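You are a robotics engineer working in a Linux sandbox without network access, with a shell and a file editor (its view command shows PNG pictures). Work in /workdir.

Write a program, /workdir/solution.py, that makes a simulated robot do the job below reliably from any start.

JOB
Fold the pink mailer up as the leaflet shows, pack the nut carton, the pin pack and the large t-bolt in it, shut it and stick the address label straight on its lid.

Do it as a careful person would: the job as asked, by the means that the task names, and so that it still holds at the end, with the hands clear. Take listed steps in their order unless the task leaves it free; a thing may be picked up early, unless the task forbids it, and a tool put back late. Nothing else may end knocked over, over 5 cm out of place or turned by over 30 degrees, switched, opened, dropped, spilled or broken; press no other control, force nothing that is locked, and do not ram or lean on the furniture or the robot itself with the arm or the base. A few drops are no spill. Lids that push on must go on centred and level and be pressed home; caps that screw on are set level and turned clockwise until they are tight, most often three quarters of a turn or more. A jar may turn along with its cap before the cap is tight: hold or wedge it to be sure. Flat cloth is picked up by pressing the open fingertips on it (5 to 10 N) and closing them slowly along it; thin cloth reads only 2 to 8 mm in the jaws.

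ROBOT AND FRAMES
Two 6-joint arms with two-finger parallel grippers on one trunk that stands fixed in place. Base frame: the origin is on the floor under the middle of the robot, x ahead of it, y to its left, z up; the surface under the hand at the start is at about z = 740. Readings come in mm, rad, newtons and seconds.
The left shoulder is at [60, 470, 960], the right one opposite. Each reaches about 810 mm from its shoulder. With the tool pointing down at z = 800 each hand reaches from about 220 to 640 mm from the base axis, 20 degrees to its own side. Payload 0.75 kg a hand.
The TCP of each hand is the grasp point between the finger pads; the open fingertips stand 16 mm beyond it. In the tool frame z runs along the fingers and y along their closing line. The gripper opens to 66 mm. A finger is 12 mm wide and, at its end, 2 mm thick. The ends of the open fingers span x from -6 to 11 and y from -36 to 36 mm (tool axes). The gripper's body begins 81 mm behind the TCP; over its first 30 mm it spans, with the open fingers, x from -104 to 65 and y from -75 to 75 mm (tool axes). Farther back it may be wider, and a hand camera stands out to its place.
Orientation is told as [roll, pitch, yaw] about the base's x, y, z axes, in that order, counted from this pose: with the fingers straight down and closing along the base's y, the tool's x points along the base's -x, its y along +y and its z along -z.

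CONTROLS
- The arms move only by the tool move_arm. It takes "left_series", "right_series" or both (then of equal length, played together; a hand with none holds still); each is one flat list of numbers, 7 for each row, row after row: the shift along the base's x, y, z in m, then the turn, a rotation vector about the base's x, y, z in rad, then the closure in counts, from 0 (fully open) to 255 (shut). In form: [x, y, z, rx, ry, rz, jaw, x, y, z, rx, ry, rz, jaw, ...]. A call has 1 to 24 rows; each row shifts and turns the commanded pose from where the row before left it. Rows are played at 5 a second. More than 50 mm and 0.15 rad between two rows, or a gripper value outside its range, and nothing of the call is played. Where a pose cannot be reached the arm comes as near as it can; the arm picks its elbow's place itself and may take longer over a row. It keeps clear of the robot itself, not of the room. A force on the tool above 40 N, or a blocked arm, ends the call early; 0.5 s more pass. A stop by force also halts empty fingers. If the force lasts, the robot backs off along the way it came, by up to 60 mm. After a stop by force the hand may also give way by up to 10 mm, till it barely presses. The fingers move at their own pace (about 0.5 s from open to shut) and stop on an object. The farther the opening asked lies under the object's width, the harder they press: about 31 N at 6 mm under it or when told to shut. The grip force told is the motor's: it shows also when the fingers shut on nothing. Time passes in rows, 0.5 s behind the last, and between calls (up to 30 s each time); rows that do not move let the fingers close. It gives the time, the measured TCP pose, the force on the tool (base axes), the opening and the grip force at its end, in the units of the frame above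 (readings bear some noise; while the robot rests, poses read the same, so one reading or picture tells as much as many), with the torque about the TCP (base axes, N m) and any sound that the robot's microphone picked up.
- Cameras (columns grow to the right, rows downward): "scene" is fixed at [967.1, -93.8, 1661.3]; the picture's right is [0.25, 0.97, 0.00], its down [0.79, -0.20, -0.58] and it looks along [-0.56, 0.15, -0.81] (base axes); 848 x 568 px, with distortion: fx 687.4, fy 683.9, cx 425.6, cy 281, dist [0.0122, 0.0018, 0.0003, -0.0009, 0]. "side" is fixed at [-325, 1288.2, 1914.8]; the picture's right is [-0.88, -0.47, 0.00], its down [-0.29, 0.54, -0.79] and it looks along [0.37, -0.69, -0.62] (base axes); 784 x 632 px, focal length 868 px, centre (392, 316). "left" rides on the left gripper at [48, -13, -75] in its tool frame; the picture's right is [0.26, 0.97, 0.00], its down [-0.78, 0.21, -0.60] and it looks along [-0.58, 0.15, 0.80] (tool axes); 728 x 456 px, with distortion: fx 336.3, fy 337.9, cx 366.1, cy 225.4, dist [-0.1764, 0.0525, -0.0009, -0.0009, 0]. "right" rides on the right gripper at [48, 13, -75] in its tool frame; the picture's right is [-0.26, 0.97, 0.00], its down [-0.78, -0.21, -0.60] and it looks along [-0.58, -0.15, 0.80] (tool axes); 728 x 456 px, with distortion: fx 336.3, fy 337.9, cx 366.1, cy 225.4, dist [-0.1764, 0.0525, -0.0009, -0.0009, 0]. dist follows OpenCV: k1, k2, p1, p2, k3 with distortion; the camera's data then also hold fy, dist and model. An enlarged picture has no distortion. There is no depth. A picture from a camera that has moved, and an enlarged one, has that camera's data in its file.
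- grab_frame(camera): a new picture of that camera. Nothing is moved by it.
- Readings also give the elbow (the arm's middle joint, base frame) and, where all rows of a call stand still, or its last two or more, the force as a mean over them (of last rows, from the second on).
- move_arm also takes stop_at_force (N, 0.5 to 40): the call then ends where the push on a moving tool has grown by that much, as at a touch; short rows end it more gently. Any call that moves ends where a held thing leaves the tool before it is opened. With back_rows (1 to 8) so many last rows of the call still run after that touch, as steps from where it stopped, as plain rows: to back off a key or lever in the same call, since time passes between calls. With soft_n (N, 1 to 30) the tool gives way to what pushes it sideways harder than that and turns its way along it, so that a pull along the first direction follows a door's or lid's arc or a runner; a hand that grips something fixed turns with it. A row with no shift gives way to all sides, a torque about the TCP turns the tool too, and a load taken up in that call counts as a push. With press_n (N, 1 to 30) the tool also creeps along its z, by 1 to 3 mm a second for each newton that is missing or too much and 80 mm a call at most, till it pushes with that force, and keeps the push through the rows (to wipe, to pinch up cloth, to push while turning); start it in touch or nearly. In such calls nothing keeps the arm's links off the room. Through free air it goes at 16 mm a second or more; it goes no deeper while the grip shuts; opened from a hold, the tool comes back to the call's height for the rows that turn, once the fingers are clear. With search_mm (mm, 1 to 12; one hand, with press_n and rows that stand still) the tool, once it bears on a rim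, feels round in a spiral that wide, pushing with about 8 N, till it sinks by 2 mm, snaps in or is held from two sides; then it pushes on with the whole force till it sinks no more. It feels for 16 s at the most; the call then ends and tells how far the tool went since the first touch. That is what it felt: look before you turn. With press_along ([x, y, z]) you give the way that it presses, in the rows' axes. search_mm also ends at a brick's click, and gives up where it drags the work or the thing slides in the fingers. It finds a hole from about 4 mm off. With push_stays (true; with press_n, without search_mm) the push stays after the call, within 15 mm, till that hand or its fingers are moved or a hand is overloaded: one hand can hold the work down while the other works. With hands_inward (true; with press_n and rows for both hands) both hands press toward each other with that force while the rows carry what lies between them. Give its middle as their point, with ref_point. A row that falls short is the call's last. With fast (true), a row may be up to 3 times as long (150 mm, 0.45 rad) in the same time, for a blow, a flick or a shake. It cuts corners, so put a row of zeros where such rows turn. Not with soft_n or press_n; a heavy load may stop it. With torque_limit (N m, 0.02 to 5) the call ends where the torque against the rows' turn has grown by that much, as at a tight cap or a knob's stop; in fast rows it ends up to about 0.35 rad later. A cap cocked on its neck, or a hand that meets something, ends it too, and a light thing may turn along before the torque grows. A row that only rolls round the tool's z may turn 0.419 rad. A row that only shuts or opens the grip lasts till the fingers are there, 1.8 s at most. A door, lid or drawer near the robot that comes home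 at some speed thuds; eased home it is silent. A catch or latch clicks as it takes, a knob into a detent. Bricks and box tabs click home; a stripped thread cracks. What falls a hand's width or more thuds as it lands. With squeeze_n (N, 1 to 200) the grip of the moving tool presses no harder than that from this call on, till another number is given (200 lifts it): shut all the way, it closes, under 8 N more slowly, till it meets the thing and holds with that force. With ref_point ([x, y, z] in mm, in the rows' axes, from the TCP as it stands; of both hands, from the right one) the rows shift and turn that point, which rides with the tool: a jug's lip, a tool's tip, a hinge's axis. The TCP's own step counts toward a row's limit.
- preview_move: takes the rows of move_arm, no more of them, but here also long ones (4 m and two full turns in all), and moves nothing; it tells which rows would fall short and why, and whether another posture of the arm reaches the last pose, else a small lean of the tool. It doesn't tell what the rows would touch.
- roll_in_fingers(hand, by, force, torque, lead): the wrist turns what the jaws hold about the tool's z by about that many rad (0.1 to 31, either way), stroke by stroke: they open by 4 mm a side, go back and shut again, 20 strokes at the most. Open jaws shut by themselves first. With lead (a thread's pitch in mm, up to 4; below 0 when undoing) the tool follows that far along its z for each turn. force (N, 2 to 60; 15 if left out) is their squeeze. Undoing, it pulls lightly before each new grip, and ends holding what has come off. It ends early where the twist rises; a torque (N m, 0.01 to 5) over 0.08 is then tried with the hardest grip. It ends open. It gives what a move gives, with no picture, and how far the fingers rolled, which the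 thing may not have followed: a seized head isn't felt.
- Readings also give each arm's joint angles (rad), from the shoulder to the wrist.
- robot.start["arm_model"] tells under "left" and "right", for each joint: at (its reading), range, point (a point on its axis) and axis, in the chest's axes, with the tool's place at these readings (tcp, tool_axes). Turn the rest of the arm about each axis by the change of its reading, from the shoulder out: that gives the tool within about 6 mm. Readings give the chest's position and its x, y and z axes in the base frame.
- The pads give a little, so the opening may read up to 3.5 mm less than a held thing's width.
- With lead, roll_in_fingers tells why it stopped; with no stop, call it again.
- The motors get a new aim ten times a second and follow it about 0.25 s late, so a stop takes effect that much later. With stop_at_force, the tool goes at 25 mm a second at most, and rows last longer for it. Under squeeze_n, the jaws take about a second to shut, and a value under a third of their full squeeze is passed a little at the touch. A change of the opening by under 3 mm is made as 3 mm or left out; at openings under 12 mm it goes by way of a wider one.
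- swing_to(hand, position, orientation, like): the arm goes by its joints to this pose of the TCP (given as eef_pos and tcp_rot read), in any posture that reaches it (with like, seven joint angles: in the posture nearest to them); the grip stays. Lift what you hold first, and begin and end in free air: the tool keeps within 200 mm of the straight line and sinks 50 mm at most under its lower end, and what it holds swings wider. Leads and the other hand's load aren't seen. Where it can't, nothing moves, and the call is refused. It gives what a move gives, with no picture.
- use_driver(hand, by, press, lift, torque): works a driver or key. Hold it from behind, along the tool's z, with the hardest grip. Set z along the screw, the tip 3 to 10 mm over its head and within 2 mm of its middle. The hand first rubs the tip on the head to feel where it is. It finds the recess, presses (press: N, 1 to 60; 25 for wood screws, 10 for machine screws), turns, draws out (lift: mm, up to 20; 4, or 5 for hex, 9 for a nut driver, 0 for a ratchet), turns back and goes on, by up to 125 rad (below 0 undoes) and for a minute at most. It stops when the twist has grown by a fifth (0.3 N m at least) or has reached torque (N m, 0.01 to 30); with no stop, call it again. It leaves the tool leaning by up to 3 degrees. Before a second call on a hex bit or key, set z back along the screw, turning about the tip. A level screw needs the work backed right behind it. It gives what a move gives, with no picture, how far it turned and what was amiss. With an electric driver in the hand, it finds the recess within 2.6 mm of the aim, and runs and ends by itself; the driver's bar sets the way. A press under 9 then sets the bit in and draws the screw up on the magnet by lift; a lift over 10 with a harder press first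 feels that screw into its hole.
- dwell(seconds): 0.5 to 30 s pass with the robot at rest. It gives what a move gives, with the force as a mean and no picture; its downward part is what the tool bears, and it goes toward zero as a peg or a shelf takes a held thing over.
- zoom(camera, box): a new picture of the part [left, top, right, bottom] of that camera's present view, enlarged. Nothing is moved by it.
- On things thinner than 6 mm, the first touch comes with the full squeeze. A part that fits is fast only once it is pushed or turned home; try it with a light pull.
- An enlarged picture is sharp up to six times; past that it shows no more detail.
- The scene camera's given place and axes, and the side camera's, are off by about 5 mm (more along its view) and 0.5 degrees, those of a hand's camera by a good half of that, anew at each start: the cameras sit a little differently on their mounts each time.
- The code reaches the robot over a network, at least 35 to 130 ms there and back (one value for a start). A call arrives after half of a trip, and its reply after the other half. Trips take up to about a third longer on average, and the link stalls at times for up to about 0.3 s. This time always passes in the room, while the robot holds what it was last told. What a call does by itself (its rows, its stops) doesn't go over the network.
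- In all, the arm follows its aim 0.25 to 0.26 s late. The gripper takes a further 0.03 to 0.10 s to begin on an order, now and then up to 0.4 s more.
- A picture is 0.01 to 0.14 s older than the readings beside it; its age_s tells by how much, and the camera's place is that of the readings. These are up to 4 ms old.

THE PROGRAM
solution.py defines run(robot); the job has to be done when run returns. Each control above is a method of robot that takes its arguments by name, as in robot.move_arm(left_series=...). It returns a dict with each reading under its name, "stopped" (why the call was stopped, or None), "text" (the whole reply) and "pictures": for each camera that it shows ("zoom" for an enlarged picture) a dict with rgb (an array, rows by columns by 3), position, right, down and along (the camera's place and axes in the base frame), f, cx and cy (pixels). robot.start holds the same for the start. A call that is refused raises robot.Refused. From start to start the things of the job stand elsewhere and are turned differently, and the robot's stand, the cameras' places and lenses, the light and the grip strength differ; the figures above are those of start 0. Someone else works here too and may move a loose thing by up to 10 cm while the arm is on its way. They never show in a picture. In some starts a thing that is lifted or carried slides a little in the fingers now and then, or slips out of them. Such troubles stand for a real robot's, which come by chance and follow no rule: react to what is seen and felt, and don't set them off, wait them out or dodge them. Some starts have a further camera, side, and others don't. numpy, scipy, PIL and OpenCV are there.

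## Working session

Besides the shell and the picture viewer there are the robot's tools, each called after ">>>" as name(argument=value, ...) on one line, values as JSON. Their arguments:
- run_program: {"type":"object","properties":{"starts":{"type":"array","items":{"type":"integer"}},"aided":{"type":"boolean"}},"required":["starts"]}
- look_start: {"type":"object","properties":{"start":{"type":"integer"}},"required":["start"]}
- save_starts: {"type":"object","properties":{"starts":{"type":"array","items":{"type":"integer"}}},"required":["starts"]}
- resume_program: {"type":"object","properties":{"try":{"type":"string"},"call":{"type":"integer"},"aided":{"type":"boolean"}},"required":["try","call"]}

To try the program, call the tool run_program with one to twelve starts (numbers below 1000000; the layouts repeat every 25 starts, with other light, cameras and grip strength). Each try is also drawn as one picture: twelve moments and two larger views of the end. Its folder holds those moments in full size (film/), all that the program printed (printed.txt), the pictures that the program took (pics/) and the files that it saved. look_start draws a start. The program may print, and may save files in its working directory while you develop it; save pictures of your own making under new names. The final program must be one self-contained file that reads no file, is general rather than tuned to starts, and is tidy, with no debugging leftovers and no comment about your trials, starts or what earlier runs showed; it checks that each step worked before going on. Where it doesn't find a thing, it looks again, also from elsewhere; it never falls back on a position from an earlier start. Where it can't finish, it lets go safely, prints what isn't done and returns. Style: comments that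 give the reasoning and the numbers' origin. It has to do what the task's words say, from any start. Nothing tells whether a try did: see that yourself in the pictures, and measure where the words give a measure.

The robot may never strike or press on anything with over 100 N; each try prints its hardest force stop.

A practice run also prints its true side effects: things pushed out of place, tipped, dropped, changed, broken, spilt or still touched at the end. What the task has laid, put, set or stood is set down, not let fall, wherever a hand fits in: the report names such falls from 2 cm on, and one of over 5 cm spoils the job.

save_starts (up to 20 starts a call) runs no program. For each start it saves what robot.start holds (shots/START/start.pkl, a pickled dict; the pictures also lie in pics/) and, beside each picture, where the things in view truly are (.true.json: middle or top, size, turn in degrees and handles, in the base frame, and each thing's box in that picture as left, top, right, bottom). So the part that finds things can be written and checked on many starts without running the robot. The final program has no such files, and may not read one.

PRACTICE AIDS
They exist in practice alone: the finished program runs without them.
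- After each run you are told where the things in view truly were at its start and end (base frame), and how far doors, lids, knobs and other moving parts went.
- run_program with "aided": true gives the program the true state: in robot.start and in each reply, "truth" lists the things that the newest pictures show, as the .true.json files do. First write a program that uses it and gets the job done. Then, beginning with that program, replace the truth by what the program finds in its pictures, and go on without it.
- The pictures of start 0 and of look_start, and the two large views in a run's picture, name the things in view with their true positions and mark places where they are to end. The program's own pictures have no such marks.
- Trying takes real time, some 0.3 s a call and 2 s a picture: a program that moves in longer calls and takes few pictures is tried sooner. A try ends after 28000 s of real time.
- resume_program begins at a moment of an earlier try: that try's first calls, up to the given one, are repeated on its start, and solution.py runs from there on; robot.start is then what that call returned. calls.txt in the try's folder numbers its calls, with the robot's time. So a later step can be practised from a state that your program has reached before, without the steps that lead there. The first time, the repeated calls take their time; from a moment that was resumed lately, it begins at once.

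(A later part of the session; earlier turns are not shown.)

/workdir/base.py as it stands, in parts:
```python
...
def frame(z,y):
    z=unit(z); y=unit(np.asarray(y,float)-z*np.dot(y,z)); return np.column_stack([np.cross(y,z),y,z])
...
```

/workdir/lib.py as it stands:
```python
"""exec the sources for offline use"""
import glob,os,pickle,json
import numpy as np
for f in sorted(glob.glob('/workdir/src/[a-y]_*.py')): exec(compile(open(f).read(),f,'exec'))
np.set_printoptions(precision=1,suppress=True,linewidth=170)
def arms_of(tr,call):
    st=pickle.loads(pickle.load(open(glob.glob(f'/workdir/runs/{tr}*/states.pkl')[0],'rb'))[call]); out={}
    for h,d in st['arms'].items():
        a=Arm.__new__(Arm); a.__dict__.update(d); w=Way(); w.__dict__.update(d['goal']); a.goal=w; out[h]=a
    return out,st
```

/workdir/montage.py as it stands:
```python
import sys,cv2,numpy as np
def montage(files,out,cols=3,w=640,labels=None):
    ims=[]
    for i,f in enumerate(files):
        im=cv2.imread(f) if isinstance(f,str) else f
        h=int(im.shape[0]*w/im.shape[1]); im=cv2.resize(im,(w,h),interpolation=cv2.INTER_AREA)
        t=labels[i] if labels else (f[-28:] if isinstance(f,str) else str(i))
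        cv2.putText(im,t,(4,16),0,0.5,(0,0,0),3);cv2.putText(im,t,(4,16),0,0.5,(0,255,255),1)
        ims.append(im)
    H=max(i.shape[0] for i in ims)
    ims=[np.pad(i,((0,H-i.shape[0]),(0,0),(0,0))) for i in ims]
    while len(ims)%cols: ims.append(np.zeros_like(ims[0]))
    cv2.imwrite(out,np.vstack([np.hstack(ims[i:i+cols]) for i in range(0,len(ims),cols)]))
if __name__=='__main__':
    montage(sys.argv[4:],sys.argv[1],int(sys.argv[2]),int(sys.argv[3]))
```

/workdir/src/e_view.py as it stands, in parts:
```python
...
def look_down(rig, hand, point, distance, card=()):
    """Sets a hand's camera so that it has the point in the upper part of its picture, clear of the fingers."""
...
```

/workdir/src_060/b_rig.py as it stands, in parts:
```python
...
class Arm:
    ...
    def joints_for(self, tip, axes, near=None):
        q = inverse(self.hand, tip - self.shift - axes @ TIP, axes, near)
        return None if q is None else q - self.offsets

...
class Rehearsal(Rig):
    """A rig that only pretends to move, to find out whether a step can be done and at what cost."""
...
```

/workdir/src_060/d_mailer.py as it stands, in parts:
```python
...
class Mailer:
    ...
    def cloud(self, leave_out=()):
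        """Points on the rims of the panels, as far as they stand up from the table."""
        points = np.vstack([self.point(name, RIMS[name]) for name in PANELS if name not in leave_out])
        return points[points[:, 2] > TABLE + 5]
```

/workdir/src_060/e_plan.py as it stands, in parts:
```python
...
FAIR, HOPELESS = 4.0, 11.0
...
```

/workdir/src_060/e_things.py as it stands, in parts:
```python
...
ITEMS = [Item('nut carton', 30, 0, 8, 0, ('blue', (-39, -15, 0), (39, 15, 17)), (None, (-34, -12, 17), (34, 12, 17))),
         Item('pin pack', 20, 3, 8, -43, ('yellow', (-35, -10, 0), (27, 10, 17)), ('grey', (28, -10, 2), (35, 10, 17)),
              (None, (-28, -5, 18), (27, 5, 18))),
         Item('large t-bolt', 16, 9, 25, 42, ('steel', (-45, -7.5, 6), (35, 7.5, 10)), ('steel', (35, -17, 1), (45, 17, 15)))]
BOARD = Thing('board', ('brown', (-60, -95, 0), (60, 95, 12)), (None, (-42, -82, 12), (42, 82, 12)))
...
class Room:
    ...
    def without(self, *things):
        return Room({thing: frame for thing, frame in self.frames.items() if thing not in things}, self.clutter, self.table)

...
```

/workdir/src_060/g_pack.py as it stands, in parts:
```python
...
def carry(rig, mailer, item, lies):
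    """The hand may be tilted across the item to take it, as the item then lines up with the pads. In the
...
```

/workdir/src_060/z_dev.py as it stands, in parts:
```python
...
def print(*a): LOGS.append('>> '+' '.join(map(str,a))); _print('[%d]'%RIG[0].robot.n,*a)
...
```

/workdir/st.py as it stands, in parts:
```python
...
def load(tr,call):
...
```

>>> run_program(starts=[12,13,15,16,17,18,19,20,21,22,23,24], aided=true)

```text
start 12: the simulator could not run this start; take another

start 13: the program ran to its end; ended at 2697 s after 1219 calls; force stops 0; side effects: none; picture: runs/060_start13/film.png
truly, at the start (base frame, mm): pink mailer middle [262.0, -201.0, 741.0], turned -101.0 degrees; nut carton middle [395.0, 197.0, 760.0], turned 138.0 degrees; pink mailer inside top [266.0, -202.0, 742.0], turned -101.0 degrees; pin pack middle [450.0, 153.0, 761.0], turned 138.0 degrees; large t-bolt middle [343.0, 243.0, 760.0], turned 138.0 degrees; address label middle [323.0, -430.0, 815.0], turned -122.0 degrees; pink mailer right lid wing middle [404.0, -330.0, 741.0], turned to 0.0 degrees (shut 90.0, open 0.0); label feeder middle [360.0, -453.0, 777.0], turned -122.0 degrees; pink mailer lid middle [422.0, -233.0, 741.0], turned to -0.0 degrees (shut 90.0, open 0.0); pink mailer right back ear middle [320.0, -321.0, 741.0], turned to 0.0 degrees (shut 90.0, open 0.0); pink mailer tuck flap middle [499.0, -248.0, 741.0], turned to -0.0 degrees (shut 90.0, open 0.0); pink mailer back wall middle [343.0, -217.0, 741.0], turned to -0.0 degrees (shut 90.0, open 0.0); pink mailer right outer wall middle [239.0, -314.0, 741.0], turned to -0.0 degrees (shut 90.0, open 0.0); pink mailer right wall top middle [233.0, -344.0, 741.0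], turned to 0.0 degrees (shut 90.0, open 0.0); pink mailer right inner wall middle [227.0, -374.0, 741.0], turned to 0.0 degrees (shut 90.0, open 0.0); pink mailer left lid wing middle [443.0, -136.0, 741.0], turned to 0.0 degrees (shut 90.0, open 0.0)
truly, at the end (base frame, mm): pink mailer middle [392.0, -5.0, 741.0], turned -82.0 degrees; nut carton middle [394.0, -1.0, 750.0], turned 101.0 degrees; pink mailer inside top [396.0, -4.0, 742.0], turned -82.0 degrees; pin pack middle [406.0, -39.0, 751.0], turned -76.0 degrees; large t-bolt middle [391.0, 32.0, 750.0], turned 101.0 degrees; address label middle [396.0, -29.0, 798.0], turned -83.0 degrees; pink mailer left wall top middle [381.0, 78.0, 799.0], turned to 86.3 degrees (shut 90.0, open 0.0); sample board middle [397.0, 196.0, 749.0], turned 139.0 degrees; pink mailer right wall top middle [404.0, -88.0, 799.0], turned to 89.0 degrees (shut 90.0, open 0.0); pink mailer left outer wall middle [380.0, 80.0, 770.0], turned to 89.6 degrees (shut 90.0, open 0.0); pink mailer right front ear middle [374.0, -92.0, 769.0], turned to 89.5 degrees (shut 90.0, open 0.0); pink mailer left inner wall middle [381.0, 76.0, 771.0], turned to 93.9 degrees (shut 90.0, open 0.0); pink mailer left lid wing middle [382.0, 68.0, 776.0], turned to 102.0 degrees (shut 90.0, open 0.0); pink mailer right outer wall middle [404.0, -90.0, 770.0], turned to 89.6 degrees (shut 90.0, open 0.0); pink mailer left front ear middle [350.0, 74.0, 769.0], turned to 89.5 degrees (shut 90.0, open 0.0); pink mailer left back ear middle [410.0, 82.0, 768.0], turned to 89.5 degrees (shut 90.0, open 0.0)
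truly, parts that move: pink mailer right lid wing turns from 90 (shut) to 0 (open) degrees: 0 at the start, 0 to 172 on the way, 102.1 at the end; pink mailer lid turns from 90 (shut) to 0 (open) degrees: -0 at the start, -7 to 91.5 on the way, 91.5 at the end; pink mailer right back ear turns from 90 (shut) to 0 (open) degrees: 0 at the start, 0 to 172 on the way, 89.5 at the end; pink mailer tuck flap turns from 90 (shut) to 0 (open) degrees: -0 at the start, -0.9 to 113.3 on the way, 88 at the end; pink mailer back wall turns from 90 (shut) to 0 (open) degrees: -0 at the start, -0.5 to 92.1 on the way, 90.8 at the end; pink mailer right outer wall turns from 90 (shut) to 0 (open) degrees: -0 at the start, -0.1 to 90.4 on the way, 89.6 at the end; pink mailer right wall top turns from 90 (shut) to 0 (open) degrees: 0 at the start, 0 to 102.5 on the way, 89 at the end; pink mailer right inner wall turns from 90 (shut) to 0 (open) degrees: 0 at the start, 0 to 103.5 on the way, 91.2 at the end
end: call 1219 t 2697 cpu 188 retries [('lift the right back ear', 2), ('fold the left wing', 3), ('fold the right wing', 3), ('lower the lid', 2)] last press the label down

start 15: the simulator could not run this start; take another

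start 16: the program ran to its end; ended at 1544 s after 691 calls; force stops 1, the hardest at 40 N; side effects: none; picture: runs/060_start16/film.png
truly, at the start (base frame, mm): pink mailer middle [337.0, -76.0, 741.0], turned -118.0 degrees; nut carton middle [310.0, 369.0, 760.0], turned 151.0 degrees; pink mailer inside top [340.0, -78.0, 742.0], turned -118.0 degrees; pin pack middle [374.0, 339.0, 761.0], turned 151.0 degrees; large t-bolt middle [249.0, 402.0, 760.0], turned 151.0 degrees; address label middle [394.0, -382.0, 815.0], turned -70.0 degrees; pink mailer back wall middle [410.0, -115.0, 741.0], turned to -0.0 degrees (shut 90.0, open 0.0); pink mailer right outer wall middle [283.0, -178.0, 741.0], turned to -0.0 degrees (shut 90.0, open 0.0); pink mailer front wall middle [264.0, -38.0, 741.0], turned to 0.0 degrees (shut 90.0, open 0.0); pink mailer right back ear middle [359.0, -208.0, 741.0], turned to 0.0 degrees (shut 90.0, open 0.0); pink mailer right wall top middle [269.0, -205.0, 741.0], turned to 0.0 degrees (shut 90.0, open 0.0); pink mailer right front ear middle [216.0, -133.0, 741.0], turned to -0.0 degrees (shut 90.0, open 0.0); pink mailer left outer wall middle [391.0, 26.0, 741.0], turned to -0.0 degrees (shut 90.0, open 0.0); pink mailer left back ear middle [458.0, -19.0, 741.0], turned to 0.0 degrees (shut 90.0, open 0.0); pink mailer lid middle [482.0, -152.0, 741.0], turned to -0.0 degrees (shut 90.0, open 0.0); pink mailer right inner wall middle [254.0, -233.0, 741.0], turned to 0.0 degrees (shut 90.0, open 0.0)
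truly, at the end (base frame, mm): pink mailer middle [372.0, -13.0, 741.0], turned -96.0 degrees; nut carton middle [385.0, -14.0, 750.0], turned 83.0 degrees; pink mailer inside top [376.0, -13.0, 742.0], turned -96.0 degrees; pin pack middle [382.0, -57.0, 751.0], turned -99.0 degrees; large t-bolt middle [381.0, 29.0, 750.0], turned -95.0 degrees; address label middle [378.0, -37.0, 798.0], turned -97.0 degrees; pink mailer right wall top middle [363.0, -96.0, 799.0], turned to 88.1 degrees (shut 90.0, open 0.0); pink mailer left wall top middle [381.0, 70.0, 799.0], turned to 87.4 degrees (shut 90.0, open 0.0); label feeder middle [435.0, -368.0, 777.0], turned -70.0 degrees; pink mailer right outer wall middle [362.0, -98.0, 770.0], turned to 89.6 degrees (shut 90.0, open 0.0); pink mailer left front ear middle [351.0, 74.0, 769.0], turned to 89.5 degrees (shut 90.0, open 0.0); pink mailer right inner wall middle [363.0, -94.0, 771.0], turned to 92.1 degrees (shut 90.0, open 0.0); pink mailer right lid wing middle [364.0, -87.0, 775.0], turned to 98.9 degrees (shut 90.0, open 0.0); pink mailer left outer wall middle [382.0, 73.0, 770.0], turned to 89.6 degrees (shut 90.0, open 0.0); pink mailer right front ear middle [332.0, -93.0, 769.0], turned to 89.5 degrees (shut 90.0, open 0.0); pink mailer right back ear middle [392.0, -99.0, 768.0], turned to 89.5 degrees (shut 90.0, open 0.0)
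truly, parts that move: pink mailer back wall turns from 90 (shut) to 0 (open) degrees: -0 at the start, -0.1 to 91.3 on the way, 90.8 at the end; pink mailer right outer wall turns from 90 (shut) to 0 (open) degrees: -0 at the start, -0.1 to 90.4 on the way, 89.6 at the end; pink mailer front wall turns from 90 (shut) to 0 (open) degrees: 0 at the start, 0 to 149.6 on the way, 89.4 at the end; pink mailer right back ear turns from 90 (shut) to 0 (open) degrees: 0 at the start, -0.1 to 172 on the way, 89.5 at the end; pink mailer right wall top turns from 90 (shut) to 0 (open) degrees: 0 at the start, 0 to 103.2 on the way, 88.1 at the end; pink mailer right front ear turns from 90 (shut) to 0 (open) degrees: -0 at the start, -27.7 to 172 on the way, 89.5 at the end; pink mailer left outer wall turns from 90 (shut) to 0 (open) degrees: -0 at the start, -0.1 to 90.4 on the way, 89.6 at the end; pink mailer left back ear turns from 90 (shut) to 0 (open) degrees: 0 at the start, -0.1 to 172 on the way, 89.5 at the end
[123] lift the front: a move was stopped: stopped in row 24 (left hand): the force on the tool passed its limit at 40 N (the readings are from after the stop); the commanded pose is now the measured one
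end: call 691 t 1543 cpu 124 retries [] last press the label down

start 17: the program ran to its end; ended at 362 s after 187 calls; force stops 0; side effects: parcel is still touched; picture: runs/060_start17/film.png
truly, at the start (base frame, mm): pink mailer middle [354.0, -163.0, 741.0], turned -90.0 degrees; nut carton middle [392.0, 186.0, 760.0], turned -155.0 degrees; pink mailer inside top [358.0, -163.0, 742.0], turned -90.0 degrees; pin pack middle [454.0, 220.0, 761.0], turned -155.0 degrees; large t-bolt middle [329.0, 156.0, 760.0], turned -155.0 degrees; address label middle [427.0, -358.0, 815.0], turned -119.0 degrees; pink mailer front wall middle [272.0, -162.0, 741.0], turned to 0.0 degrees (shut 90.0, open 0.0); sample board middle [392.0, 186.0, 749.0], turned -155.0 degrees; pink mailer left inner wall middle [355.0, 15.0, 741.0], turned to 0.0 degrees (shut 90.0, open 0.0); pink mailer left front ear middle [274.0, -55.0, 741.0], turned to -0.0 degrees (shut 90.0, open 0.0); pink mailer left outer wall middle [355.0, -48.0, 741.0], turned to -0.0 degrees (shut 90.0, open 0.0); pink mailer left wall top middle [355.0, -16.0, 741.0], turned to 0.0 degrees (shut 90.0, open 0.0); pink mailer back wall middle [437.0, -163.0, 741.0], turned to -0.0 degrees (shut 90.0, open 0.0); pink mailer right front ear middle [272.0, -269.0, 741.0], turned to -0.0 degrees (shut 90.0, open 0.0); pink mailer right outer wall middle [353.0, -278.0, 741.0], turned to -0.0 degrees (shut 90.0, open 0.0); pink mailer left back ear middle [436.0, -56.0, 741.0], turned to 0.0 degrees (shut 90.0, open 0.0)
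truly, at the end (base frame, mm): pink mailer middle [421.0, -861.0, 963.0], turned -101.0 degrees; nut carton middle [392.0, 186.0, 760.0], turned -155.0 degrees; pink mailer inside top [423.0, -862.0, 966.0], turned -101.0 degrees; pin pack middle [454.0, 220.0, 761.0], turned -155.0 degrees; large t-bolt middle [329.0, 156.0, 760.0], turned -155.0 degrees; address label middle [427.0, -358.0, 815.0], turned -119.0 degrees; pink mailer front wall middle [362.0, -831.0, 914.0], turned to 12.6 degrees (shut 90.0, open 0.0); pink mailer left front ear middle [381.0, -733.0, 952.0], turned to 0.0 degrees (shut 90.0, open 0.0); pink mailer left outer wall middle [441.0, -755.0, 1003.0], turned to 0.0 degrees (shut 90.0, open 0.0); pink mailer left wall top middle [446.0, -726.0, 1014.0], turned to -0.9 degrees (shut 90.0, open 0.0); pink mailer left inner wall middle [446.0, -699.0, 1029.0], turned to 15.8 degrees (shut 90.0, open 0.0); pink mailer right front ear middle [344.0, -930.0, 878.0], turned to 0.3 degrees (shut 90.0, open 0.0); pink mailer back wall middle [476.0, -891.0, 1015.0], turned to -1.6 degrees (shut 90.0, open 0.0); pink mailer left back ear middle [494.0, -792.0, 1052.0], turned to 0.3 degrees (shut 90.0, open 0.0); pink mailer right outer wall middle [401.0, -967.0, 923.0], turned to 0.2 degrees (shut 90.0, open 0.0); pink mailer right wall top middle [395.0, -995.0, 912.0], turned to 0.5 degrees (shut 90.0, open 0.0)
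truly, parts that move: pink mailer front wall turns from 90 (shut) to 0 (open) degrees: 0 at the start, -0.2 to 33 on the way, 12.6 at the end; pink mailer left inner wall turns from 90 (shut) to 0 (open) degrees: 0 at the start, 0 to 41.8 on the way, 15.8 at the end; pink mailer left front ear turns from 90 (shut) to 0 (open) degrees: -0 at the start, -0 to -0 on the way, 0 at the end; pink mailer left outer wall turns from 90 (shut) to 0 (open) degrees: -0 at the start, -0.1 to 0.1 on the way, 0 at the end; pink mailer left wall top turns from 90 (shut) to 0 (open) degrees: 0 at the start, -0.9 to 4.6 on the way, -0.9 at the end; pink mailer back wall turns from 90 (shut) to 0 (open) degrees: -0 at the start, -1.6 to -0 on the way, -1.6 at the end; pink mailer right front ear turns from 90 (shut) to 0 (open) degrees: -0 at the start, -0 to 0.3 on the way, 0.3 at the end; pink mailer right outer wall turns from 90 (shut) to 0 (open) degrees: -0 at the start, -0.1 to 0.4 on the way, 0.2 at the end
[187] Giving up: the mailer does not look as it should. Not done: fold the front, lift the left back ear, fold the left back ear, lift the right back ear, fold the right back ear, raise the back, fold the left front ear, fold the right front ear, form the box, pack the nut carton, pack the pin pack, pack the large t-bolt, fold the flap, fold the left wing, fold the right wing, lower the lid, shut the lid, stick the label on, press the label down
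end: call 187 t 361 cpu 71 retries [] last lift the front

start 18: the program ran to its end; ended at 2078 s after 904 calls; force stops 0; side effects: none; picture: runs/060_start18/film.png
truly, at the start (base frame, mm): pink mailer middle [300.0, -208.0, 741.0], turned -98.0 degrees; nut carton middle [313.0, 134.0, 760.0], turned -168.0 degrees; pink mailer inside top [304.0, -209.0, 742.0], turned -98.0 degrees; pin pack middle [381.0, 153.0, 761.0], turned -168.0 degrees; large t-bolt middle [245.0, 119.0, 760.0], turned -168.0 degrees; address label middle [334.0, -487.0, 815.0], turned -111.0 degrees; pink mailer right lid wing middle [449.0, -331.0, 741.0], turned to 0.0 degrees (shut 90.0, open 0.0); pink mailer right back ear middle [364.0, -326.0, 741.0], turned to 0.0 degrees (shut 90.0, open 0.0); pink mailer lid middle [462.0, -232.0, 741.0], turned to -0.0 degrees (shut 90.0, open 0.0); sample board middle [313.0, 134.0, 749.0], turned -168.0 degrees; pink mailer back wall middle [382.0, -220.0, 741.0], turned to -0.0 degrees (shut 90.0, open 0.0); pink mailer left inner wall middle [326.0, -33.0, 741.0], turned to 0.0 degrees (shut 90.0, open 0.0); pink mailer tuck flap middle [540.0, -244.0, 741.0], turned to -0.0 degrees (shut 90.0, open 0.0); pink mailer left wall top middle [322.0, -64.0, 741.0], turned to 0.0 degrees (shut 90.0, open 0.0); pink mailer right outer wall middle [283.0, -322.0, 741.0], turned to -0.0 degrees (shut 90.0, open 0.0); label feeder middle [374.0, -502.0, 777.0], turned -111.0 degrees
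truly, at the end (base frame, mm): pink mailer middle [384.0, -31.0, 741.0], turned -101.0 degrees; nut carton middle [396.0, -39.0, 750.0], turned 79.0 degrees; pink mailer inside top [388.0, -32.0, 742.0], turned -101.0 degrees; pin pack middle [392.0, -80.0, 751.0], turned 79.0 degrees; large t-bolt middle [393.0, 18.0, 750.0], turned 81.0 degrees; address label middle [391.0, -61.0, 799.0], turned -101.0 degrees; pink mailer right wall top middle [369.0, -113.0, 799.0], turned to 88.2 degrees (shut 90.0, open 0.0); pink mailer right outer wall middle [368.0, -115.0, 770.0], turned to 89.6 degrees (shut 90.0, open 0.0); pink mailer right inner wall middle [369.0, -111.0, 771.0], turned to 91.9 degrees (shut 90.0, open 0.0); pink mailer right back ear middle [398.0, -119.0, 768.0], turned to 89.5 degrees (shut 90.0, open 0.0); sample board middle [313.0, 134.0, 749.0], turned -168.0 degrees; pink mailer right lid wing middle [370.0, -104.0, 775.0], turned to 99.3 degrees (shut 90.0, open 0.0); pink mailer left wall top middle [400.0, 51.0, 799.0], turned to 89.5 degrees (shut 90.0, open 0.0); pink mailer right front ear middle [339.0, -107.0, 769.0], turned to 89.5 degrees (shut 90.0, open 0.0); pink mailer left front ear middle [370.0, 57.0, 769.0], turned to 89.5 degrees (shut 90.0, open 0.0); pink mailer left outer wall middle [400.0, 54.0, 770.0], turned to 89.6 degrees (shut 90.0, open 0.0)
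truly, parts that move: pink mailer right lid wing turns from 90 (shut) to 0 (open) degrees: 0 at the start, 0 to 172 on the way, 99.3 at the end; pink mailer right back ear turns from 90 (shut) to 0 (open) degrees: 0 at the start, -0.1 to 172 on the way, 89.5 at the end; pink mailer lid turns from 90 (shut) to 0 (open) degrees: -0 at the start, -1.7 to 91.5 on the way, 91.5 at the end; pink mailer back wall turns from 90 (shut) to 0 (open) degrees: -0 at the start, -0.5 to 91.3 on the way, 90.8 at the end; pink mailer left inner wall turns from 90 (shut) to 0 (open) degrees: 0 at the start, 0 to 105.7 on the way, 90.7 at the end; pink mailer tuck flap turns from 90 (shut) to 0 (open) degrees: -0 at the start, -0 to 122.5 on the way, 88 at the end; pink mailer left wall top turns from 90 (shut) to 0 (open) degrees: 0 at the start, -4 to 103.1 on the way, 89.5 at the end; pink mailer right outer wall turns from 90 (shut) to 0 (open) degrees: -0 at the start, -0.1 to 90.5 on the way, 89.6 at the end
end: call 904 t 2077 cpu 153 retries [('fold the right wing', 2)] last press the label down

start 19: the program ran to its end; ended at 1184 s after 542 calls; force stops 0; side effects: none; picture: runs/060_start19/film.png
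truly, at the start (base frame, mm): pink mailer middle [316.0, -175.0, 741.0], turned -88.0 degrees; nut carton middle [370.0, 306.0, 760.0], turned 149.0 degrees; pink mailer inside top [320.0, -175.0, 742.0], turned -88.0 degrees; pin pack middle [432.0, 274.0, 761.0], turned 149.0 degrees; large t-bolt middle [310.0, 342.0, 760.0], turned 149.0 degrees; address label middle [361.0, -422.0, 815.0], turned -125.0 degrees; pink mailer left inner wall middle [310.0, 2.0, 741.0], turned to 0.0 degrees (shut 90.0, open 0.0); pink mailer front wall middle [234.0, -177.0, 741.0], turned to 0.0 degrees (shut 90.0, open 0.0); pink mailer back wall middle [398.0, -172.0, 741.0], turned to -0.0 degrees (shut 90.0, open 0.0); pink mailer left wall top middle [311.0, -28.0, 741.0], turned to 0.0 degrees (shut 90.0, open 0.0); pink mailer left outer wall middle [312.0, -60.0, 741.0], turned to -0.0 degrees (shut 90.0, open 0.0); sample board middle [370.0, 306.0, 749.0], turned 149.0 degrees; pink mailer right outer wall middle [319.0, -290.0, 741.0], turned to -0.0 degrees (shut 90.0, open 0.0); pink mailer left front ear middle [232.0, -70.0, 741.0], turned to -0.0 degrees (shut 90.0, open 0.0); pink mailer left back ear middle [393.0, -65.0, 741.0], turned to 0.0 degrees (shut 90.0, open 0.0); pink mailer right front ear middle [238.0, -284.0, 741.0], turned to -0.0 degrees (shut 90.0, open 0.0)
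truly, at the end (base frame, mm): pink mailer middle [379.0, 6.0, 741.0], turned -96.0 degrees; nut carton middle [389.0, 4.0, 750.0], turned 81.0 degrees; pink mailer inside top [383.0, 5.0, 742.0], turned -96.0 degrees; pin pack middle [386.0, -38.0, 751.0], turned 82.0 degrees; large t-bolt middle [386.0, 46.0, 750.0], turned 84.0 degrees; address label middle [361.0, -422.0, 815.0], turned -125.0 degrees; pink mailer tuck flap middle [435.0, -1.0, 929.0], turned to -0.0 degrees (shut 90.0, open 0.0); pink mailer right lid wing middle [423.0, -99.0, 853.0], turned to 0.2 degrees (shut 90.0, open 0.0); pink mailer left lid wing middle [445.0, 98.0, 853.0], turned to 0.2 degrees (shut 90.0, open 0.0); pink mailer lid middle [434.0, -1.0, 851.0], turned to -0.1 degrees (shut 90.0, open 0.0); pink mailer right wall top middle [369.0, -78.0, 799.0], turned to 90.0 degrees (shut 90.0, open 0.0); pink mailer left wall top middle [388.0, 89.0, 799.0], turned to 88.9 degrees (shut 90.0, open 0.0); pink mailer right outer wall middle [369.0, -80.0, 770.0], turned to 89.6 degrees (shut 90.0, open 0.0); pink mailer right inner wall middle [370.0, -75.0, 770.0], turned to 90.4 degrees (shut 90.0, open 0.0); pink mailer right front ear middle [339.0, -74.0, 769.0], turned to 89.5 degrees (shut 90.0, open 0.0); pink mailer right back ear middle [400.0, -81.0, 769.0], turned to 89.5 degrees (shut 90.0, open 0.0)
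truly, parts that move: pink mailer left inner wall turns from 90 (shut) to 0 (open) degrees: 0 at the start, 0 to 106.6 on the way, 91.5 at the end; pink mailer front wall turns from 90 (shut) to 0 (open) degrees: 0 at the start, 0 to 149.8 on the way, 89.2 at the end; pink mailer back wall turns from 90 (shut) to 0 (open) degrees: -0 at the start, -0 to 90.1 on the way, 89.2 at the end; pink mailer left wall top turns from 90 (shut) to 0 (open) degrees: 0 at the start, -0.1 to 103.3 on the way, 88.9 at the end; pink mailer left outer wall turns from 90 (shut) to 0 (open) degrees: -0 at the start, -0.1 to 90.4 on the way, 89.6 at the end; pink mailer right outer wall turns from 90 (shut) to 0 (open) degrees: -0 at the start, -0.1 to 90.4 on the way, 89.6 at the end; pink mailer left front ear turns from 90 (shut) to 0 (open) degrees: -0 at the start, -27.7 to 172 on the way, 89.5 at the end; pink mailer left back ear turns from 90 (shut) to 0 (open) degrees: 0 at the start, 0 to 172 on the way, 89.5 at the end
[540] pack the large t-bolt: a move was stopped: a row fell short
[542] Giving up: the left hand does not reach [ 382.   67. 1029.]. Not done: pack the large t-bolt, fold the flap, fold the left wing, fold the right wing, lower the lid, shut the lid, stick the label on, press the label down
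end: call 542 t 1183 cpu 88 retries [] last pack the large t-bolt

start 20: the simulator could not run this start; take another

start 21: the simulator could not run this start; take another

start 22: the program ran to its end; ended at 1165 s after 511 calls; force stops 0; side effects: none; picture: runs/060_start22/film.png
truly, at the start (base frame, mm): pink mailer middle [351.0, -74.0, 741.0], turned -138.0 degrees; nut carton middle [360.0, 272.0, 760.0], turned -175.0 degrees; pink mailer inside top [353.0, -77.0, 742.0], turned -138.0 degrees; pin pack middle [429.0, 282.0, 761.0], turned -175.0 degrees; large t-bolt middle [290.0, 265.0, 760.0], turned -175.0 degrees; address label middle [324.0, -391.0, 815.0], turned -122.0 degrees; sample board middle [360.0, 272.0, 749.0], turned -175.0 degrees; pink mailer left front ear middle [376.0, 58.0, 741.0], turned to -0.0 degrees (shut 90.0, open 0.0); pink mailer left inner wall middle [483.0, 45.0, 741.0], turned to 0.0 degrees (shut 90.0, open 0.0); pink mailer left wall top middle [460.0, 24.0, 741.0], turned to 0.0 degrees (shut 90.0, open 0.0); pink mailer left outer wall middle [436.0, 3.0, 741.0], turned to -0.0 degrees (shut 90.0, open 0.0); pink mailer right outer wall middle [265.0, -150.0, 741.0], turned to -0.0 degrees (shut 90.0, open 0.0); pink mailer right front ear middle [217.0, -85.0, 741.0], turned to -0.0 degrees (shut 90.0, open 0.0); pink mailer right wall top middle [242.0, -171.0, 741.0], turned to 0.0 degrees (shut 90.0, open 0.0); pink mailer front wall middle [296.0, -13.0, 741.0], turned to 0.0 degrees (shut 90.0, open 0.0); pink mailer right inner wall middle [219.0, -192.0, 741.0], turned to 0.0 degrees (shut 90.0, open 0.0)
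truly, at the end (base frame, mm): pink mailer middle [388.0, -25.0, 741.0], turned -93.0 degrees; nut carton middle [393.0, -23.0, 750.0], turned 86.0 degrees; pink mailer inside top [392.0, -25.0, 742.0], turned -93.0 degrees; pin pack middle [391.0, -65.0, 751.0], turned 87.0 degrees; large t-bolt middle [289.0, 265.0, 760.0], turned -175.0 degrees; address label middle [324.0, -391.0, 815.0], turned -122.0 degrees; pink mailer tuck flap middle [444.0, -28.0, 930.0], turned to 0.4 degrees (shut 90.0, open 0.0); pink mailer lid middle [443.0, -28.0, 851.0], turned to 0.0 degrees (shut 90.0, open 0.0); pink mailer right lid wing middle [437.0, -127.0, 853.0], turned to 0.7 degrees (shut 90.0, open 0.0); pink mailer left lid wing middle [449.0, 71.0, 853.0], turned to 1.1 degrees (shut 90.0, open 0.0); pink mailer right wall top middle [383.0, -108.0, 799.0], turned to 89.2 degrees (shut 90.0, open 0.0); label feeder middle [360.0, -414.0, 777.0], turned -122.0 degrees; pink mailer left wall top middle [394.0, 59.0, 799.0], turned to 89.1 degrees (shut 90.0, open 0.0); pink mailer right outer wall middle [383.0, -111.0, 770.0], turned to 89.6 degrees (shut 90.0, open 0.0); pink mailer right front ear middle [353.0, -106.0, 769.0], turned to 89.5 degrees (shut 90.0, open 0.0); pink mailer right back ear middle [414.0, -110.0, 769.0], turned to 89.5 degrees (shut 90.0, open 0.0)
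truly, parts that move: pink mailer left front ear turns from 90 (shut) to 0 (open) degrees: -0 at the start, -24.1 to 172 on the way, 89.5 at the end; pink mailer left inner wall turns from 90 (shut) to 0 (open) degrees: 0 at the start, 0 to 102.7 on the way, 91.3 at the end; pink mailer left wall top turns from 90 (shut) to 0 (open) degrees: 0 at the start, -0.4 to 103.4 on the way, 89.1 at the end; pink mailer left outer wall turns from 90 (shut) to 0 (open) degrees: -0 at the start, -0.1 to 90.4 on the way, 89.6 at the end; pink mailer right outer wall turns from 90 (shut) to 0 (open) degrees: -0 at the start, -0.3 to 90.3 on the way, 89.6 at the end; pink mailer right front ear turns from 90 (shut) to 0 (open) degrees: -0 at the start, -24.1 to 172 on the way, 89.5 at the end; pink mailer right wall top turns from 90 (shut) to 0 (open) degrees: 0 at the start, 0 to 100.9 on the way, 89.2 at the end; pink mailer front wall turns from 90 (shut) to 0 (open) degrees: 0 at the start, 0 to 147.9 on the way, 89.2 at the end
[509] pack the pin pack: a move was stopped: a row fell short
[511] Giving up: the left hand does not reach [ 375.   11. 1016.]. Not done: pack the pin pack, pack the large t-bolt, fold the flap, fold the left wing, fold the right wing, lower the lid, shut the lid, stick the label on, press the label down
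end: call 511 t 1163 cpu 128 retries [] last pack the pin pack

start 23: the program ran to its end; ended at 1633 s after 744 calls; force stops 2, the hardest at 45 N; side effects: none; picture: runs/060_start23/film.png
truly, at the start (base frame, mm): pink mailer middle [338.0, 102.0, 741.0], turned -71.0 degrees; nut carton middle [362.0, 415.0, 760.0], turned 111.0 degrees; pink mailer inside top [342.0, 103.0, 742.0], turned -71.0 degrees; pin pack middle [390.0, 351.0, 761.0], turned 111.0 degrees; large t-bolt middle [336.0, 480.0, 760.0], turned 111.0 degrees; address label middle [320.0, -327.0, 815.0], turned -80.0 degrees; pink mailer right front ear middle [297.0, -26.0, 741.0], turned to -0.0 degrees (shut 90.0, open 0.0); pink mailer front wall middle [261.0, 75.0, 741.0], turned to 0.0 degrees (shut 90.0, open 0.0); pink mailer right outer wall middle [376.0, -6.0, 741.0], turned to -0.0 degrees (shut 90.0, open 0.0); pink mailer right wall top middle [387.0, -36.0, 741.0], turned to 0.0 degrees (shut 90.0, open 0.0); pink mailer right inner wall middle [397.0, -65.0, 741.0], turned to 0.0 degrees (shut 90.0, open 0.0); sample board middle [362.0, 415.0, 749.0], turned 111.0 degrees; pink mailer left front ear middle [227.0, 176.0, 741.0], turned to -0.0 degrees (shut 90.0, open 0.0); pink mailer right back ear middle [450.0, 28.0, 741.0], turned to 0.0 degrees (shut 90.0, open 0.0); pink mailer back wall middle [416.0, 129.0, 741.0], turned to -0.0 degrees (shut 90.0, open 0.0); pink mailer left outer wall middle [300.0, 211.0, 741.0], turned to -0.0 degrees (shut 90.0, open 0.0)
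truly, at the end (base frame, mm): pink mailer middle [380.0, 6.0, 741.0], turned -87.0 degrees; nut carton middle [389.0, 1.0, 750.0], turned -87.0 degrees; pink mailer inside top [384.0, 6.0, 742.0], turned -87.0 degrees; pin pack middle [397.0, -41.0, 751.0], turned -88.0 degrees; large t-bolt middle [381.0, 44.0, 750.0], turned -85.0 degrees; address label middle [387.0, -18.0, 798.0], turned -88.0 degrees; label feeder middle [362.0, -320.0, 777.0], turned -80.0 degrees; pink mailer left wall top middle [376.0, 89.0, 799.0], turned to 89.5 degrees (shut 90.0, open 0.0); pink mailer right wall top middle [384.0, -78.0, 799.0], turned to 92.3 degrees (shut 90.0, open 0.0); pink mailer left outer wall middle [375.0, 92.0, 770.0], turned to 89.6 degrees (shut 90.0, open 0.0); pink mailer left front ear middle [345.0, 88.0, 769.0], turned to 89.5 degrees (shut 90.0, open 0.0); pink mailer left inner wall middle [376.0, 87.0, 770.0], turned to 90.7 degrees (shut 90.0, open 0.0); pink mailer left lid wing middle [376.0, 79.0, 775.0], turned to 99.4 degrees (shut 90.0, open 0.0); pink mailer right front ear middle [354.0, -79.0, 769.0], turned to 89.5 degrees (shut 90.0, open 0.0); pink mailer right outer wall middle [384.0, -80.0, 770.0], turned to 89.6 degrees (shut 90.0, open 0.0); pink mailer left back ear middle [405.0, 91.0, 768.0], turned to 89.5 degrees (shut 90.0, open 0.0)
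truly, parts that move: pink mailer right front ear turns from 90 (shut) to 0 (open) degrees: -0 at the start, -22.1 to 172 on the way, 89.5 at the end; pink mailer front wall turns from 90 (shut) to 0 (open) degrees: 0 at the start, 0 to 147.3 on the way, 89.4 at the end; pink mailer right outer wall turns from 90 (shut) to 0 (open) degrees: -0 at the start, -0.1 to 90.4 on the way, 89.6 at the end; pink mailer right wall top turns from 90 (shut) to 0 (open) degrees: 0 at the start, 0 to 103.1 on the way, 92.3 at the end; pink mailer right inner wall turns from 90 (shut) to 0 (open) degrees: 0 at the start, 0 to 107.8 on the way, 87.9 at the end; pink mailer left front ear turns from 90 (shut) to 0 (open) degrees: -0 at the start, -22.1 to 172 on the way, 89.5 at the end; pink mailer right back ear turns from 90 (shut) to 0 (open) degrees: 0 at the start, -0.1 to 172 on the way, 89.5 at the end; pink mailer back wall turns from 90 (shut) to 0 (open) degrees: -0 at the start, -1 to 91.3 on the way, 90.8 at the end
[119] lift the right inner: a move was stopped: a row fell short
[178] lift the front: a move was stopped: stopped in row 5 (left hand): the force on the tool passed its limit at 45 N (the readings are from after the stop); the commanded pose is now the measured one
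[200] lift the front: a move was stopped: stopped in row 21 (left hand): the force on the tool passed its limit at 40 N (the readings are from after the stop); the commanded pose is now the measured one
end: call 744 t 1633 cpu 127 retries [('lift the right inner', 2), ('lift the front', 3)] last press the label down

start 24: the simulator could not run this start; take another
```

```bash
cd /workdir
ls runs | grep 060; tail -32 runs/060_start17/log.txt | cut -c1-220; echo; tail -16 runs/060_start19/log.txt | cut -c1-260; echo; tail -10 runs/060_start22/log.txt | cut -c1-260
```

```text
060_start12
060_start13
060_start15
060_start16
060_start17
060_start18
060_start19
060_start20
060_start21
060_start22
060_start23
060_start24
        share board 0.84
  38 located board [393.1 186.  740. ] 295 ([392.0, 186.0, 749.0], -245.0, 0)
        share nut carton 0.91
        share pin pack 0.82
        share large t-bolt 0.75
        share label 0.73
        share label 0.93
  47 located label [ 427.9 -355.6  740. ] 330 ([427.0, -358.0, 815.0], -29.0, 0)
   table [ 212.5 -720. ] [757.5 452.5]
  54   91s seen (354.6 -163.2 -0.6) true (354 -163 0) t0 sh [0.96, 0.89]
  PLACE [350. -90.] -28 edge 212.5 cpu 62
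     plan mailer l ([-25.0, 120.0, 0.35, 0.0, 3.93], 0.2) ([5.0, -115.0, 0.15, -0.9, 5.5], 0.2)
  73  141s seen (350.5 -130.7 -12.5) true (350 -131 -12) t0 sh [0.97, 0.93]
     plan mailer l ([5.0, 115.0, 0.35, 0.0, 0.0], 0.1) ([5.0, -115.0, 0.15, -0.9, 5.5], 0.2)
  92  180s seen (347.7 -89.8 -25.0) true (346 -90 -25) t0 sh [0.97, 0.98]
     plan mailer l ([5.0, 115.0, 0.35, 0.0, 3.93], 0.1) ([5.0, -115.0, 0.15, -0.45, 4.71], 0.2)
 111  216s seen (347.7 -90.3 -27.4) true (347 -91 -27) t0 sh [0.96, 0.97]
 111 == lift the left inner 1
     plan left inner l ([0.0, 0.4, -1.0], 1.9)
       felt 2.1
       felt 2.1
 131  259s seen (355.2 -90.3 -26.6) true (354 -91 -26) t0 li=15/15 sh [0.96, 0.98]
 131 == lift the right inner 1
     plan right inner r ([0.0, 0.1, -1.0], 0.1)
       felt 0.7
       felt 0.2
 152  300s seen (356.6 -90.0 -26.5) true (355 -90 -26) t0 ri=19/19 sh [0.97, 0.97]
 152 == lift the front 1
     plan front r ([-40.0, 0.1, 1.0], 0.1)
       felt -0.6
       felt 0.1
>> Giving up: the mailer does not look as it should. Not done: fold the front, lift the left back ear, fold the left back ear, lift the right back ear, fold the right back ear, raise the back, fold the left front ear, fo

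      shift [-1.   0.6  0. ]
        share pin pack 0.27
 517 located pin pack [391.9 -46.2 741.6] 347 ([386.0, -38.0, 751.0], -8.0, 0)
 520 1144s seen (382.4 1.1 -6.9) true (379 6 -6) t0 sh [0.96, 0.94]
 520 == pack the large t-bolt 1
        share large t-bolt 0.69
 522 located large t-bolt [318.7 338.1 752. ] 58 ([310.0, 342.0, 760.0], 59.0, 0)
     plan large t-bolt l ([0.3, -1.0, 0.0, 0.0, -0.12], 0.3)
        share large t-bolt 0.77
 524 located large t-bolt [319.2 336.2 752. ] 59 ([310.0, 342.0, 760.0], 59.0, 0)
      shift [-1.4 -1.3  0. ]
   ! call 538 left hand out of reach, approached as far as the arm can: row 24 (row 24: joint 5 at its end (1 is at the shoulder); short by 3.0 
   trouble in travel 1030 ('l dP [0. 0. 0.] F [-2.  2. -0.] op 66.1', array([ 377.2,   64.6, 1028.7])) ('r dP [ 1.2 -1.4  5.4] F [-1.  1. -1.] op 66.1', array([ 351.2, -246.4,  955.4]))
>> pack the large t-bolt: a move was stopped: a row fell short
   trouble in travel 1030 ('l dP [0. 0. 0.] F [-2.  2. -0.] op 66.1', array([ 377.2,   64.6, 1028.7])) ('r dP [ 1.2 -1.4  5.4] F [-1.  1. -1.] op 66.1', array([ 351.2, -246.4,  955.4]))
>> Giving up: the left hand does not reach [ 382.   67. 1029.]. Not done: pack the large t-bolt, fold the flap, fold the left wing, fold the right wing, lower the lid, shut the lid, stick the label on, press the label down

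 490 located pin pack [432.3 276.3 752. ] 95 ([429.0, 282.0, 761.0], -265.0, 0)
     plan pin pack l ([0.45, -1.0, 0.0, 0.0, 0.24], 2.1)
        share pin pack 0.83
 492 located pin pack [433.  277.7 752. ] 95 ([429.0, 282.0, 761.0], -265.0, 0)
      shift [ 1.4 -0.8  0. ]
   ! call 507 left hand out of reach, approached as far as the arm can: row 22 (row 22: the arm is stretched; short by 7.0 mm and 0.122 rad)
   trouble in travel 1030 ('l dP [0. 0. 0.] F [-2.  3.  0.] op 65.6', array([ 369.7,    8.2, 1015.9])) ('r dP [-0.6 -1.2 -1. ] F [ 0.  1. -0.] op 66.0', array([ 349.4, -276.2,  949. ]))
>> pack the pin pack: a move was stopped: a row fell short
   trouble in travel 1030 ('l dP [0. 0. 0.] F [-2.  3.  0.] op 65.6', array([ 369.7,    8.2, 1015.9])) ('r dP [-0.6 -1.2 -1. ] F [ 0.  1. -0.] op 66.0', array([ 349.4, -276.2,  949. ]))
>> Giving up: the left hand does not reach [ 375.   11. 1016.]. Not done: pack the pin pack, pack the large t-bolt, fold the flap, fold the left wing, fold the right wing, lower the lid, shut the lid, stick the label on, press the label down
```

```bash
cd /workdir; for a in "19 537 542" "22 506 511"; do set -- $a; awk -v a=$2 -v b=$3 '{n=$1+0} n>=a && n<=b' runs/060_start$1/calls.txt | cut -c1-420; echo; done; ls runs/060_start19 | grep -v view_ | head -20; cat runs/060_start12/printed.txt 2>/dev/null | head; ls runs/060_start12
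```

```text
537 1177.3 s move_arm
538 1182.9 s move_arm
539 1183.1 s zoom
540 1183.4 s zoom
541 1183.7 s zoom
542 1184.0 s zoom

506 1158.1 s move_arm
507 1163.3 s move_arm
508 1163.7 s zoom
509 1164.0 s zoom
510 1164.4 s zoom
511 1164.8 s zoom

calls.txt
film
film.png
log.txt
pics
printed.txt
s_0539_trouble_scene.jpg
s_0540_trouble_side.jpg
s_0541_trouble_scene.jpg
s_0542_trouble_side.jpg
solution.py
states.pkl
table.png
truth.pkl
pics
printed.txt
solution.py
```

```bash
cd /workdir; cat > t_ld.py <<'E'
from st import *
import lib,sys
np.set_printoptions(precision=2)
for tr,call,k in (('060_start19',520,2),('060_start22',None,1)):
    S=pickle.load(open(f'/workdir/runs/{tr}/states.pkl','rb')); call=call or max(S); rig,M=load(tr,call); item=ITEMS[k]
    class R(Rehearsal):
        def move(s,paths,*a,**kw):
            s.paths=paths; Rehearsal.move(s,paths,*a,**kw)
    r=R(rig,M.frame,HOPELESS); r.room=rig.room.without(item,BOARD); carry(r,M,item,rig.room.frames[item]); print(tr,'after put',r['left'].q)
    look_down(r,'left',M.frame(0,item.place/2,0),270,M.cloud())
    q=None
    for w in r.paths['left']:
        q=r['left'].joints_for(w.tip,w.axes,q); print(w.tip.round(),q)
E
python t_ld.py 2>&1 | awk 'NR%2==1 || /after/' | head -60
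```

```text
060_start19 after put [ 1.02  0.71  1.26 -0.36  1.14 -2.16]
[398.  53. 877.] [ 1.01  0.61  1.27 -0.35  1.23 -2.21]
[394.  68. 924.] [ 1.    0.51  1.27 -0.34  1.31 -2.25]
[392.  76. 952.] [ 0.99  0.47  1.24 -0.31  1.38 -2.16]
[392.  74. 960.] [ 0.99  0.5   1.17 -0.28  1.45 -1.94]
[392.  73. 968.] [ 0.98  0.52  1.1  -0.25  1.51 -1.72]
[391.  71. 976.] [ 0.97  0.54  1.03 -0.22  1.57 -1.5 ]
[389.  70. 984.] [ 0.96  0.56  0.96 -0.19  1.63 -1.29]
[386.  69. 993.] [ 0.95  0.58  0.89 -0.16  1.7  -1.07]
[ 383.   69. 1001.] [ 0.94  0.61  0.82 -0.12  1.76 -0.85]
[ 379.   68. 1010.] [ 0.93  0.63  0.75 -0.09  1.82 -0.63]
[ 375.   68. 1019.] [ 0.92  0.65  0.68 -0.06  1.88 -0.42]
[ 371.   68. 1027.] [ 0.91  0.67  0.61 -0.03  1.95 -0.2 ]
[ 372.   60. 1008.] [ 0.91  0.7   0.62 -0.01  1.91 -0.08]
[376.  44. 961.] [ 0.93  0.74  0.71 -0.01  1.78 -0.07]
[377.  33. 912.] [ 0.94  0.78  0.79 -0.01  1.66 -0.06]
060_start22 after put [ 1.11  0.86  1.04 -0.42  0.87 -1.91]
[401. -68. 855.] [ 1.11  0.81  1.05 -0.41  0.91 -1.93]
[400. -55. 903.] [ 1.1   0.7   1.08 -0.38  0.98 -1.97]
[395. -38. 950.] [ 1.09  0.6   1.1  -0.36  1.05 -2.01]
[396. -32. 957.] [ 1.08  0.61  1.04 -0.33  1.14 -1.8 ]
[395. -27. 965.] [ 1.07  0.63  0.97 -0.29  1.23 -1.58]
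[393. -20. 972.] [ 1.06  0.64  0.9  -0.26  1.31 -1.36]
[390. -14. 981.] [ 1.05  0.66  0.84 -0.23  1.4  -1.15]
[385.  -8. 989.] [ 1.04  0.67  0.77 -0.19  1.49 -0.93]
[380.  -2. 998.] [ 1.03  0.69  0.7  -0.16  1.58 -0.72]
[ 373.    4. 1008.] [ 1.01  0.7   0.63 -0.12  1.66 -0.5 ]
[ 367.   11. 1018.] [ 1.    0.72  0.57 -0.09  1.75 -0.28]
[ 359.   18. 1028.] [ 0.99  0.73  0.5  -0.06  1.84 -0.07]
[364.   0. 981.] [ 1.    0.77  0.59 -0.06  1.71 -0.06]
[366. -13. 932.] [ 1.01  0.81  0.69 -0.06  1.58 -0.05]
```

```bash
cd /workdir; ls runs/060_start17/pics | tail -12 | tr '\n' ' '; ls runs/060_start17/film; awk '{n=$1+0} n>=150' runs/060_start17/calls.txt | tr '\n' ';'; grep -n "trouble\|! call" runs/060_start17/log.txt; P=$(ls runs/060_start17/pics/*.png | sort -V | tail -10); rm -f v/a.png; python montage.py v/a.png 4 480 $P $(ls runs/060_start17/film/*.* | tail -3 | head -2)
```

```text
212_zoom.json 212_zoom.png 213_zoom.json 213_zoom.png 216_zoom.json 216_zoom.png 217_zoom.json 217_zoom.png 219_zoom.json 219_zoom.png 220_zoom.json 220_zoom.png 00_0s.png
01_17s.png
02_38s.png
03_67s.png
04_87s.png
05_116s.png
06_141s.png
07_166s.png
08_199s.png
09_257s.png
10_306s.png
11_362s.png
150 300.2 s move_arm;151 300.4 s zoom;152 300.7 s zoom;153 306.0 s move_arm;154 307.5 s move_arm;155 309.7 s move_arm;156 310.7 s move_arm;157 312.6 s move_arm;158 313.5 s move_arm;159 314.9 s move_arm;160 316.0 s move_arm;161 317.1 s move_arm;162 318.3 s move_arm;163 319.8 s move_arm;164 322.1 s move_arm;165 327.7 s move_arm;166 329.2 s move_arm;167 331.1 s move_arm;168 332.5 s move_arm;169 337.3 s move_arm;170 338.7 s move_arm;171 338.9 s zoom;172 339.2 s zoom;173 342.1 s move_arm;174 344.4 s move_arm;175 344.6 s zoom;176 344.9 s zoom;177 349.1 s move_arm;178 351.3 s move_arm;179 351.5 s zoom;180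 351.8 s zoom;181 354.7 s move_arm;182 356.6 s move_arm;183 356.9 s zoom;184 357.2 s zoom;185 361.1 s move_arm;186 361.3 s zoom;187 361.6 s zoom;
```

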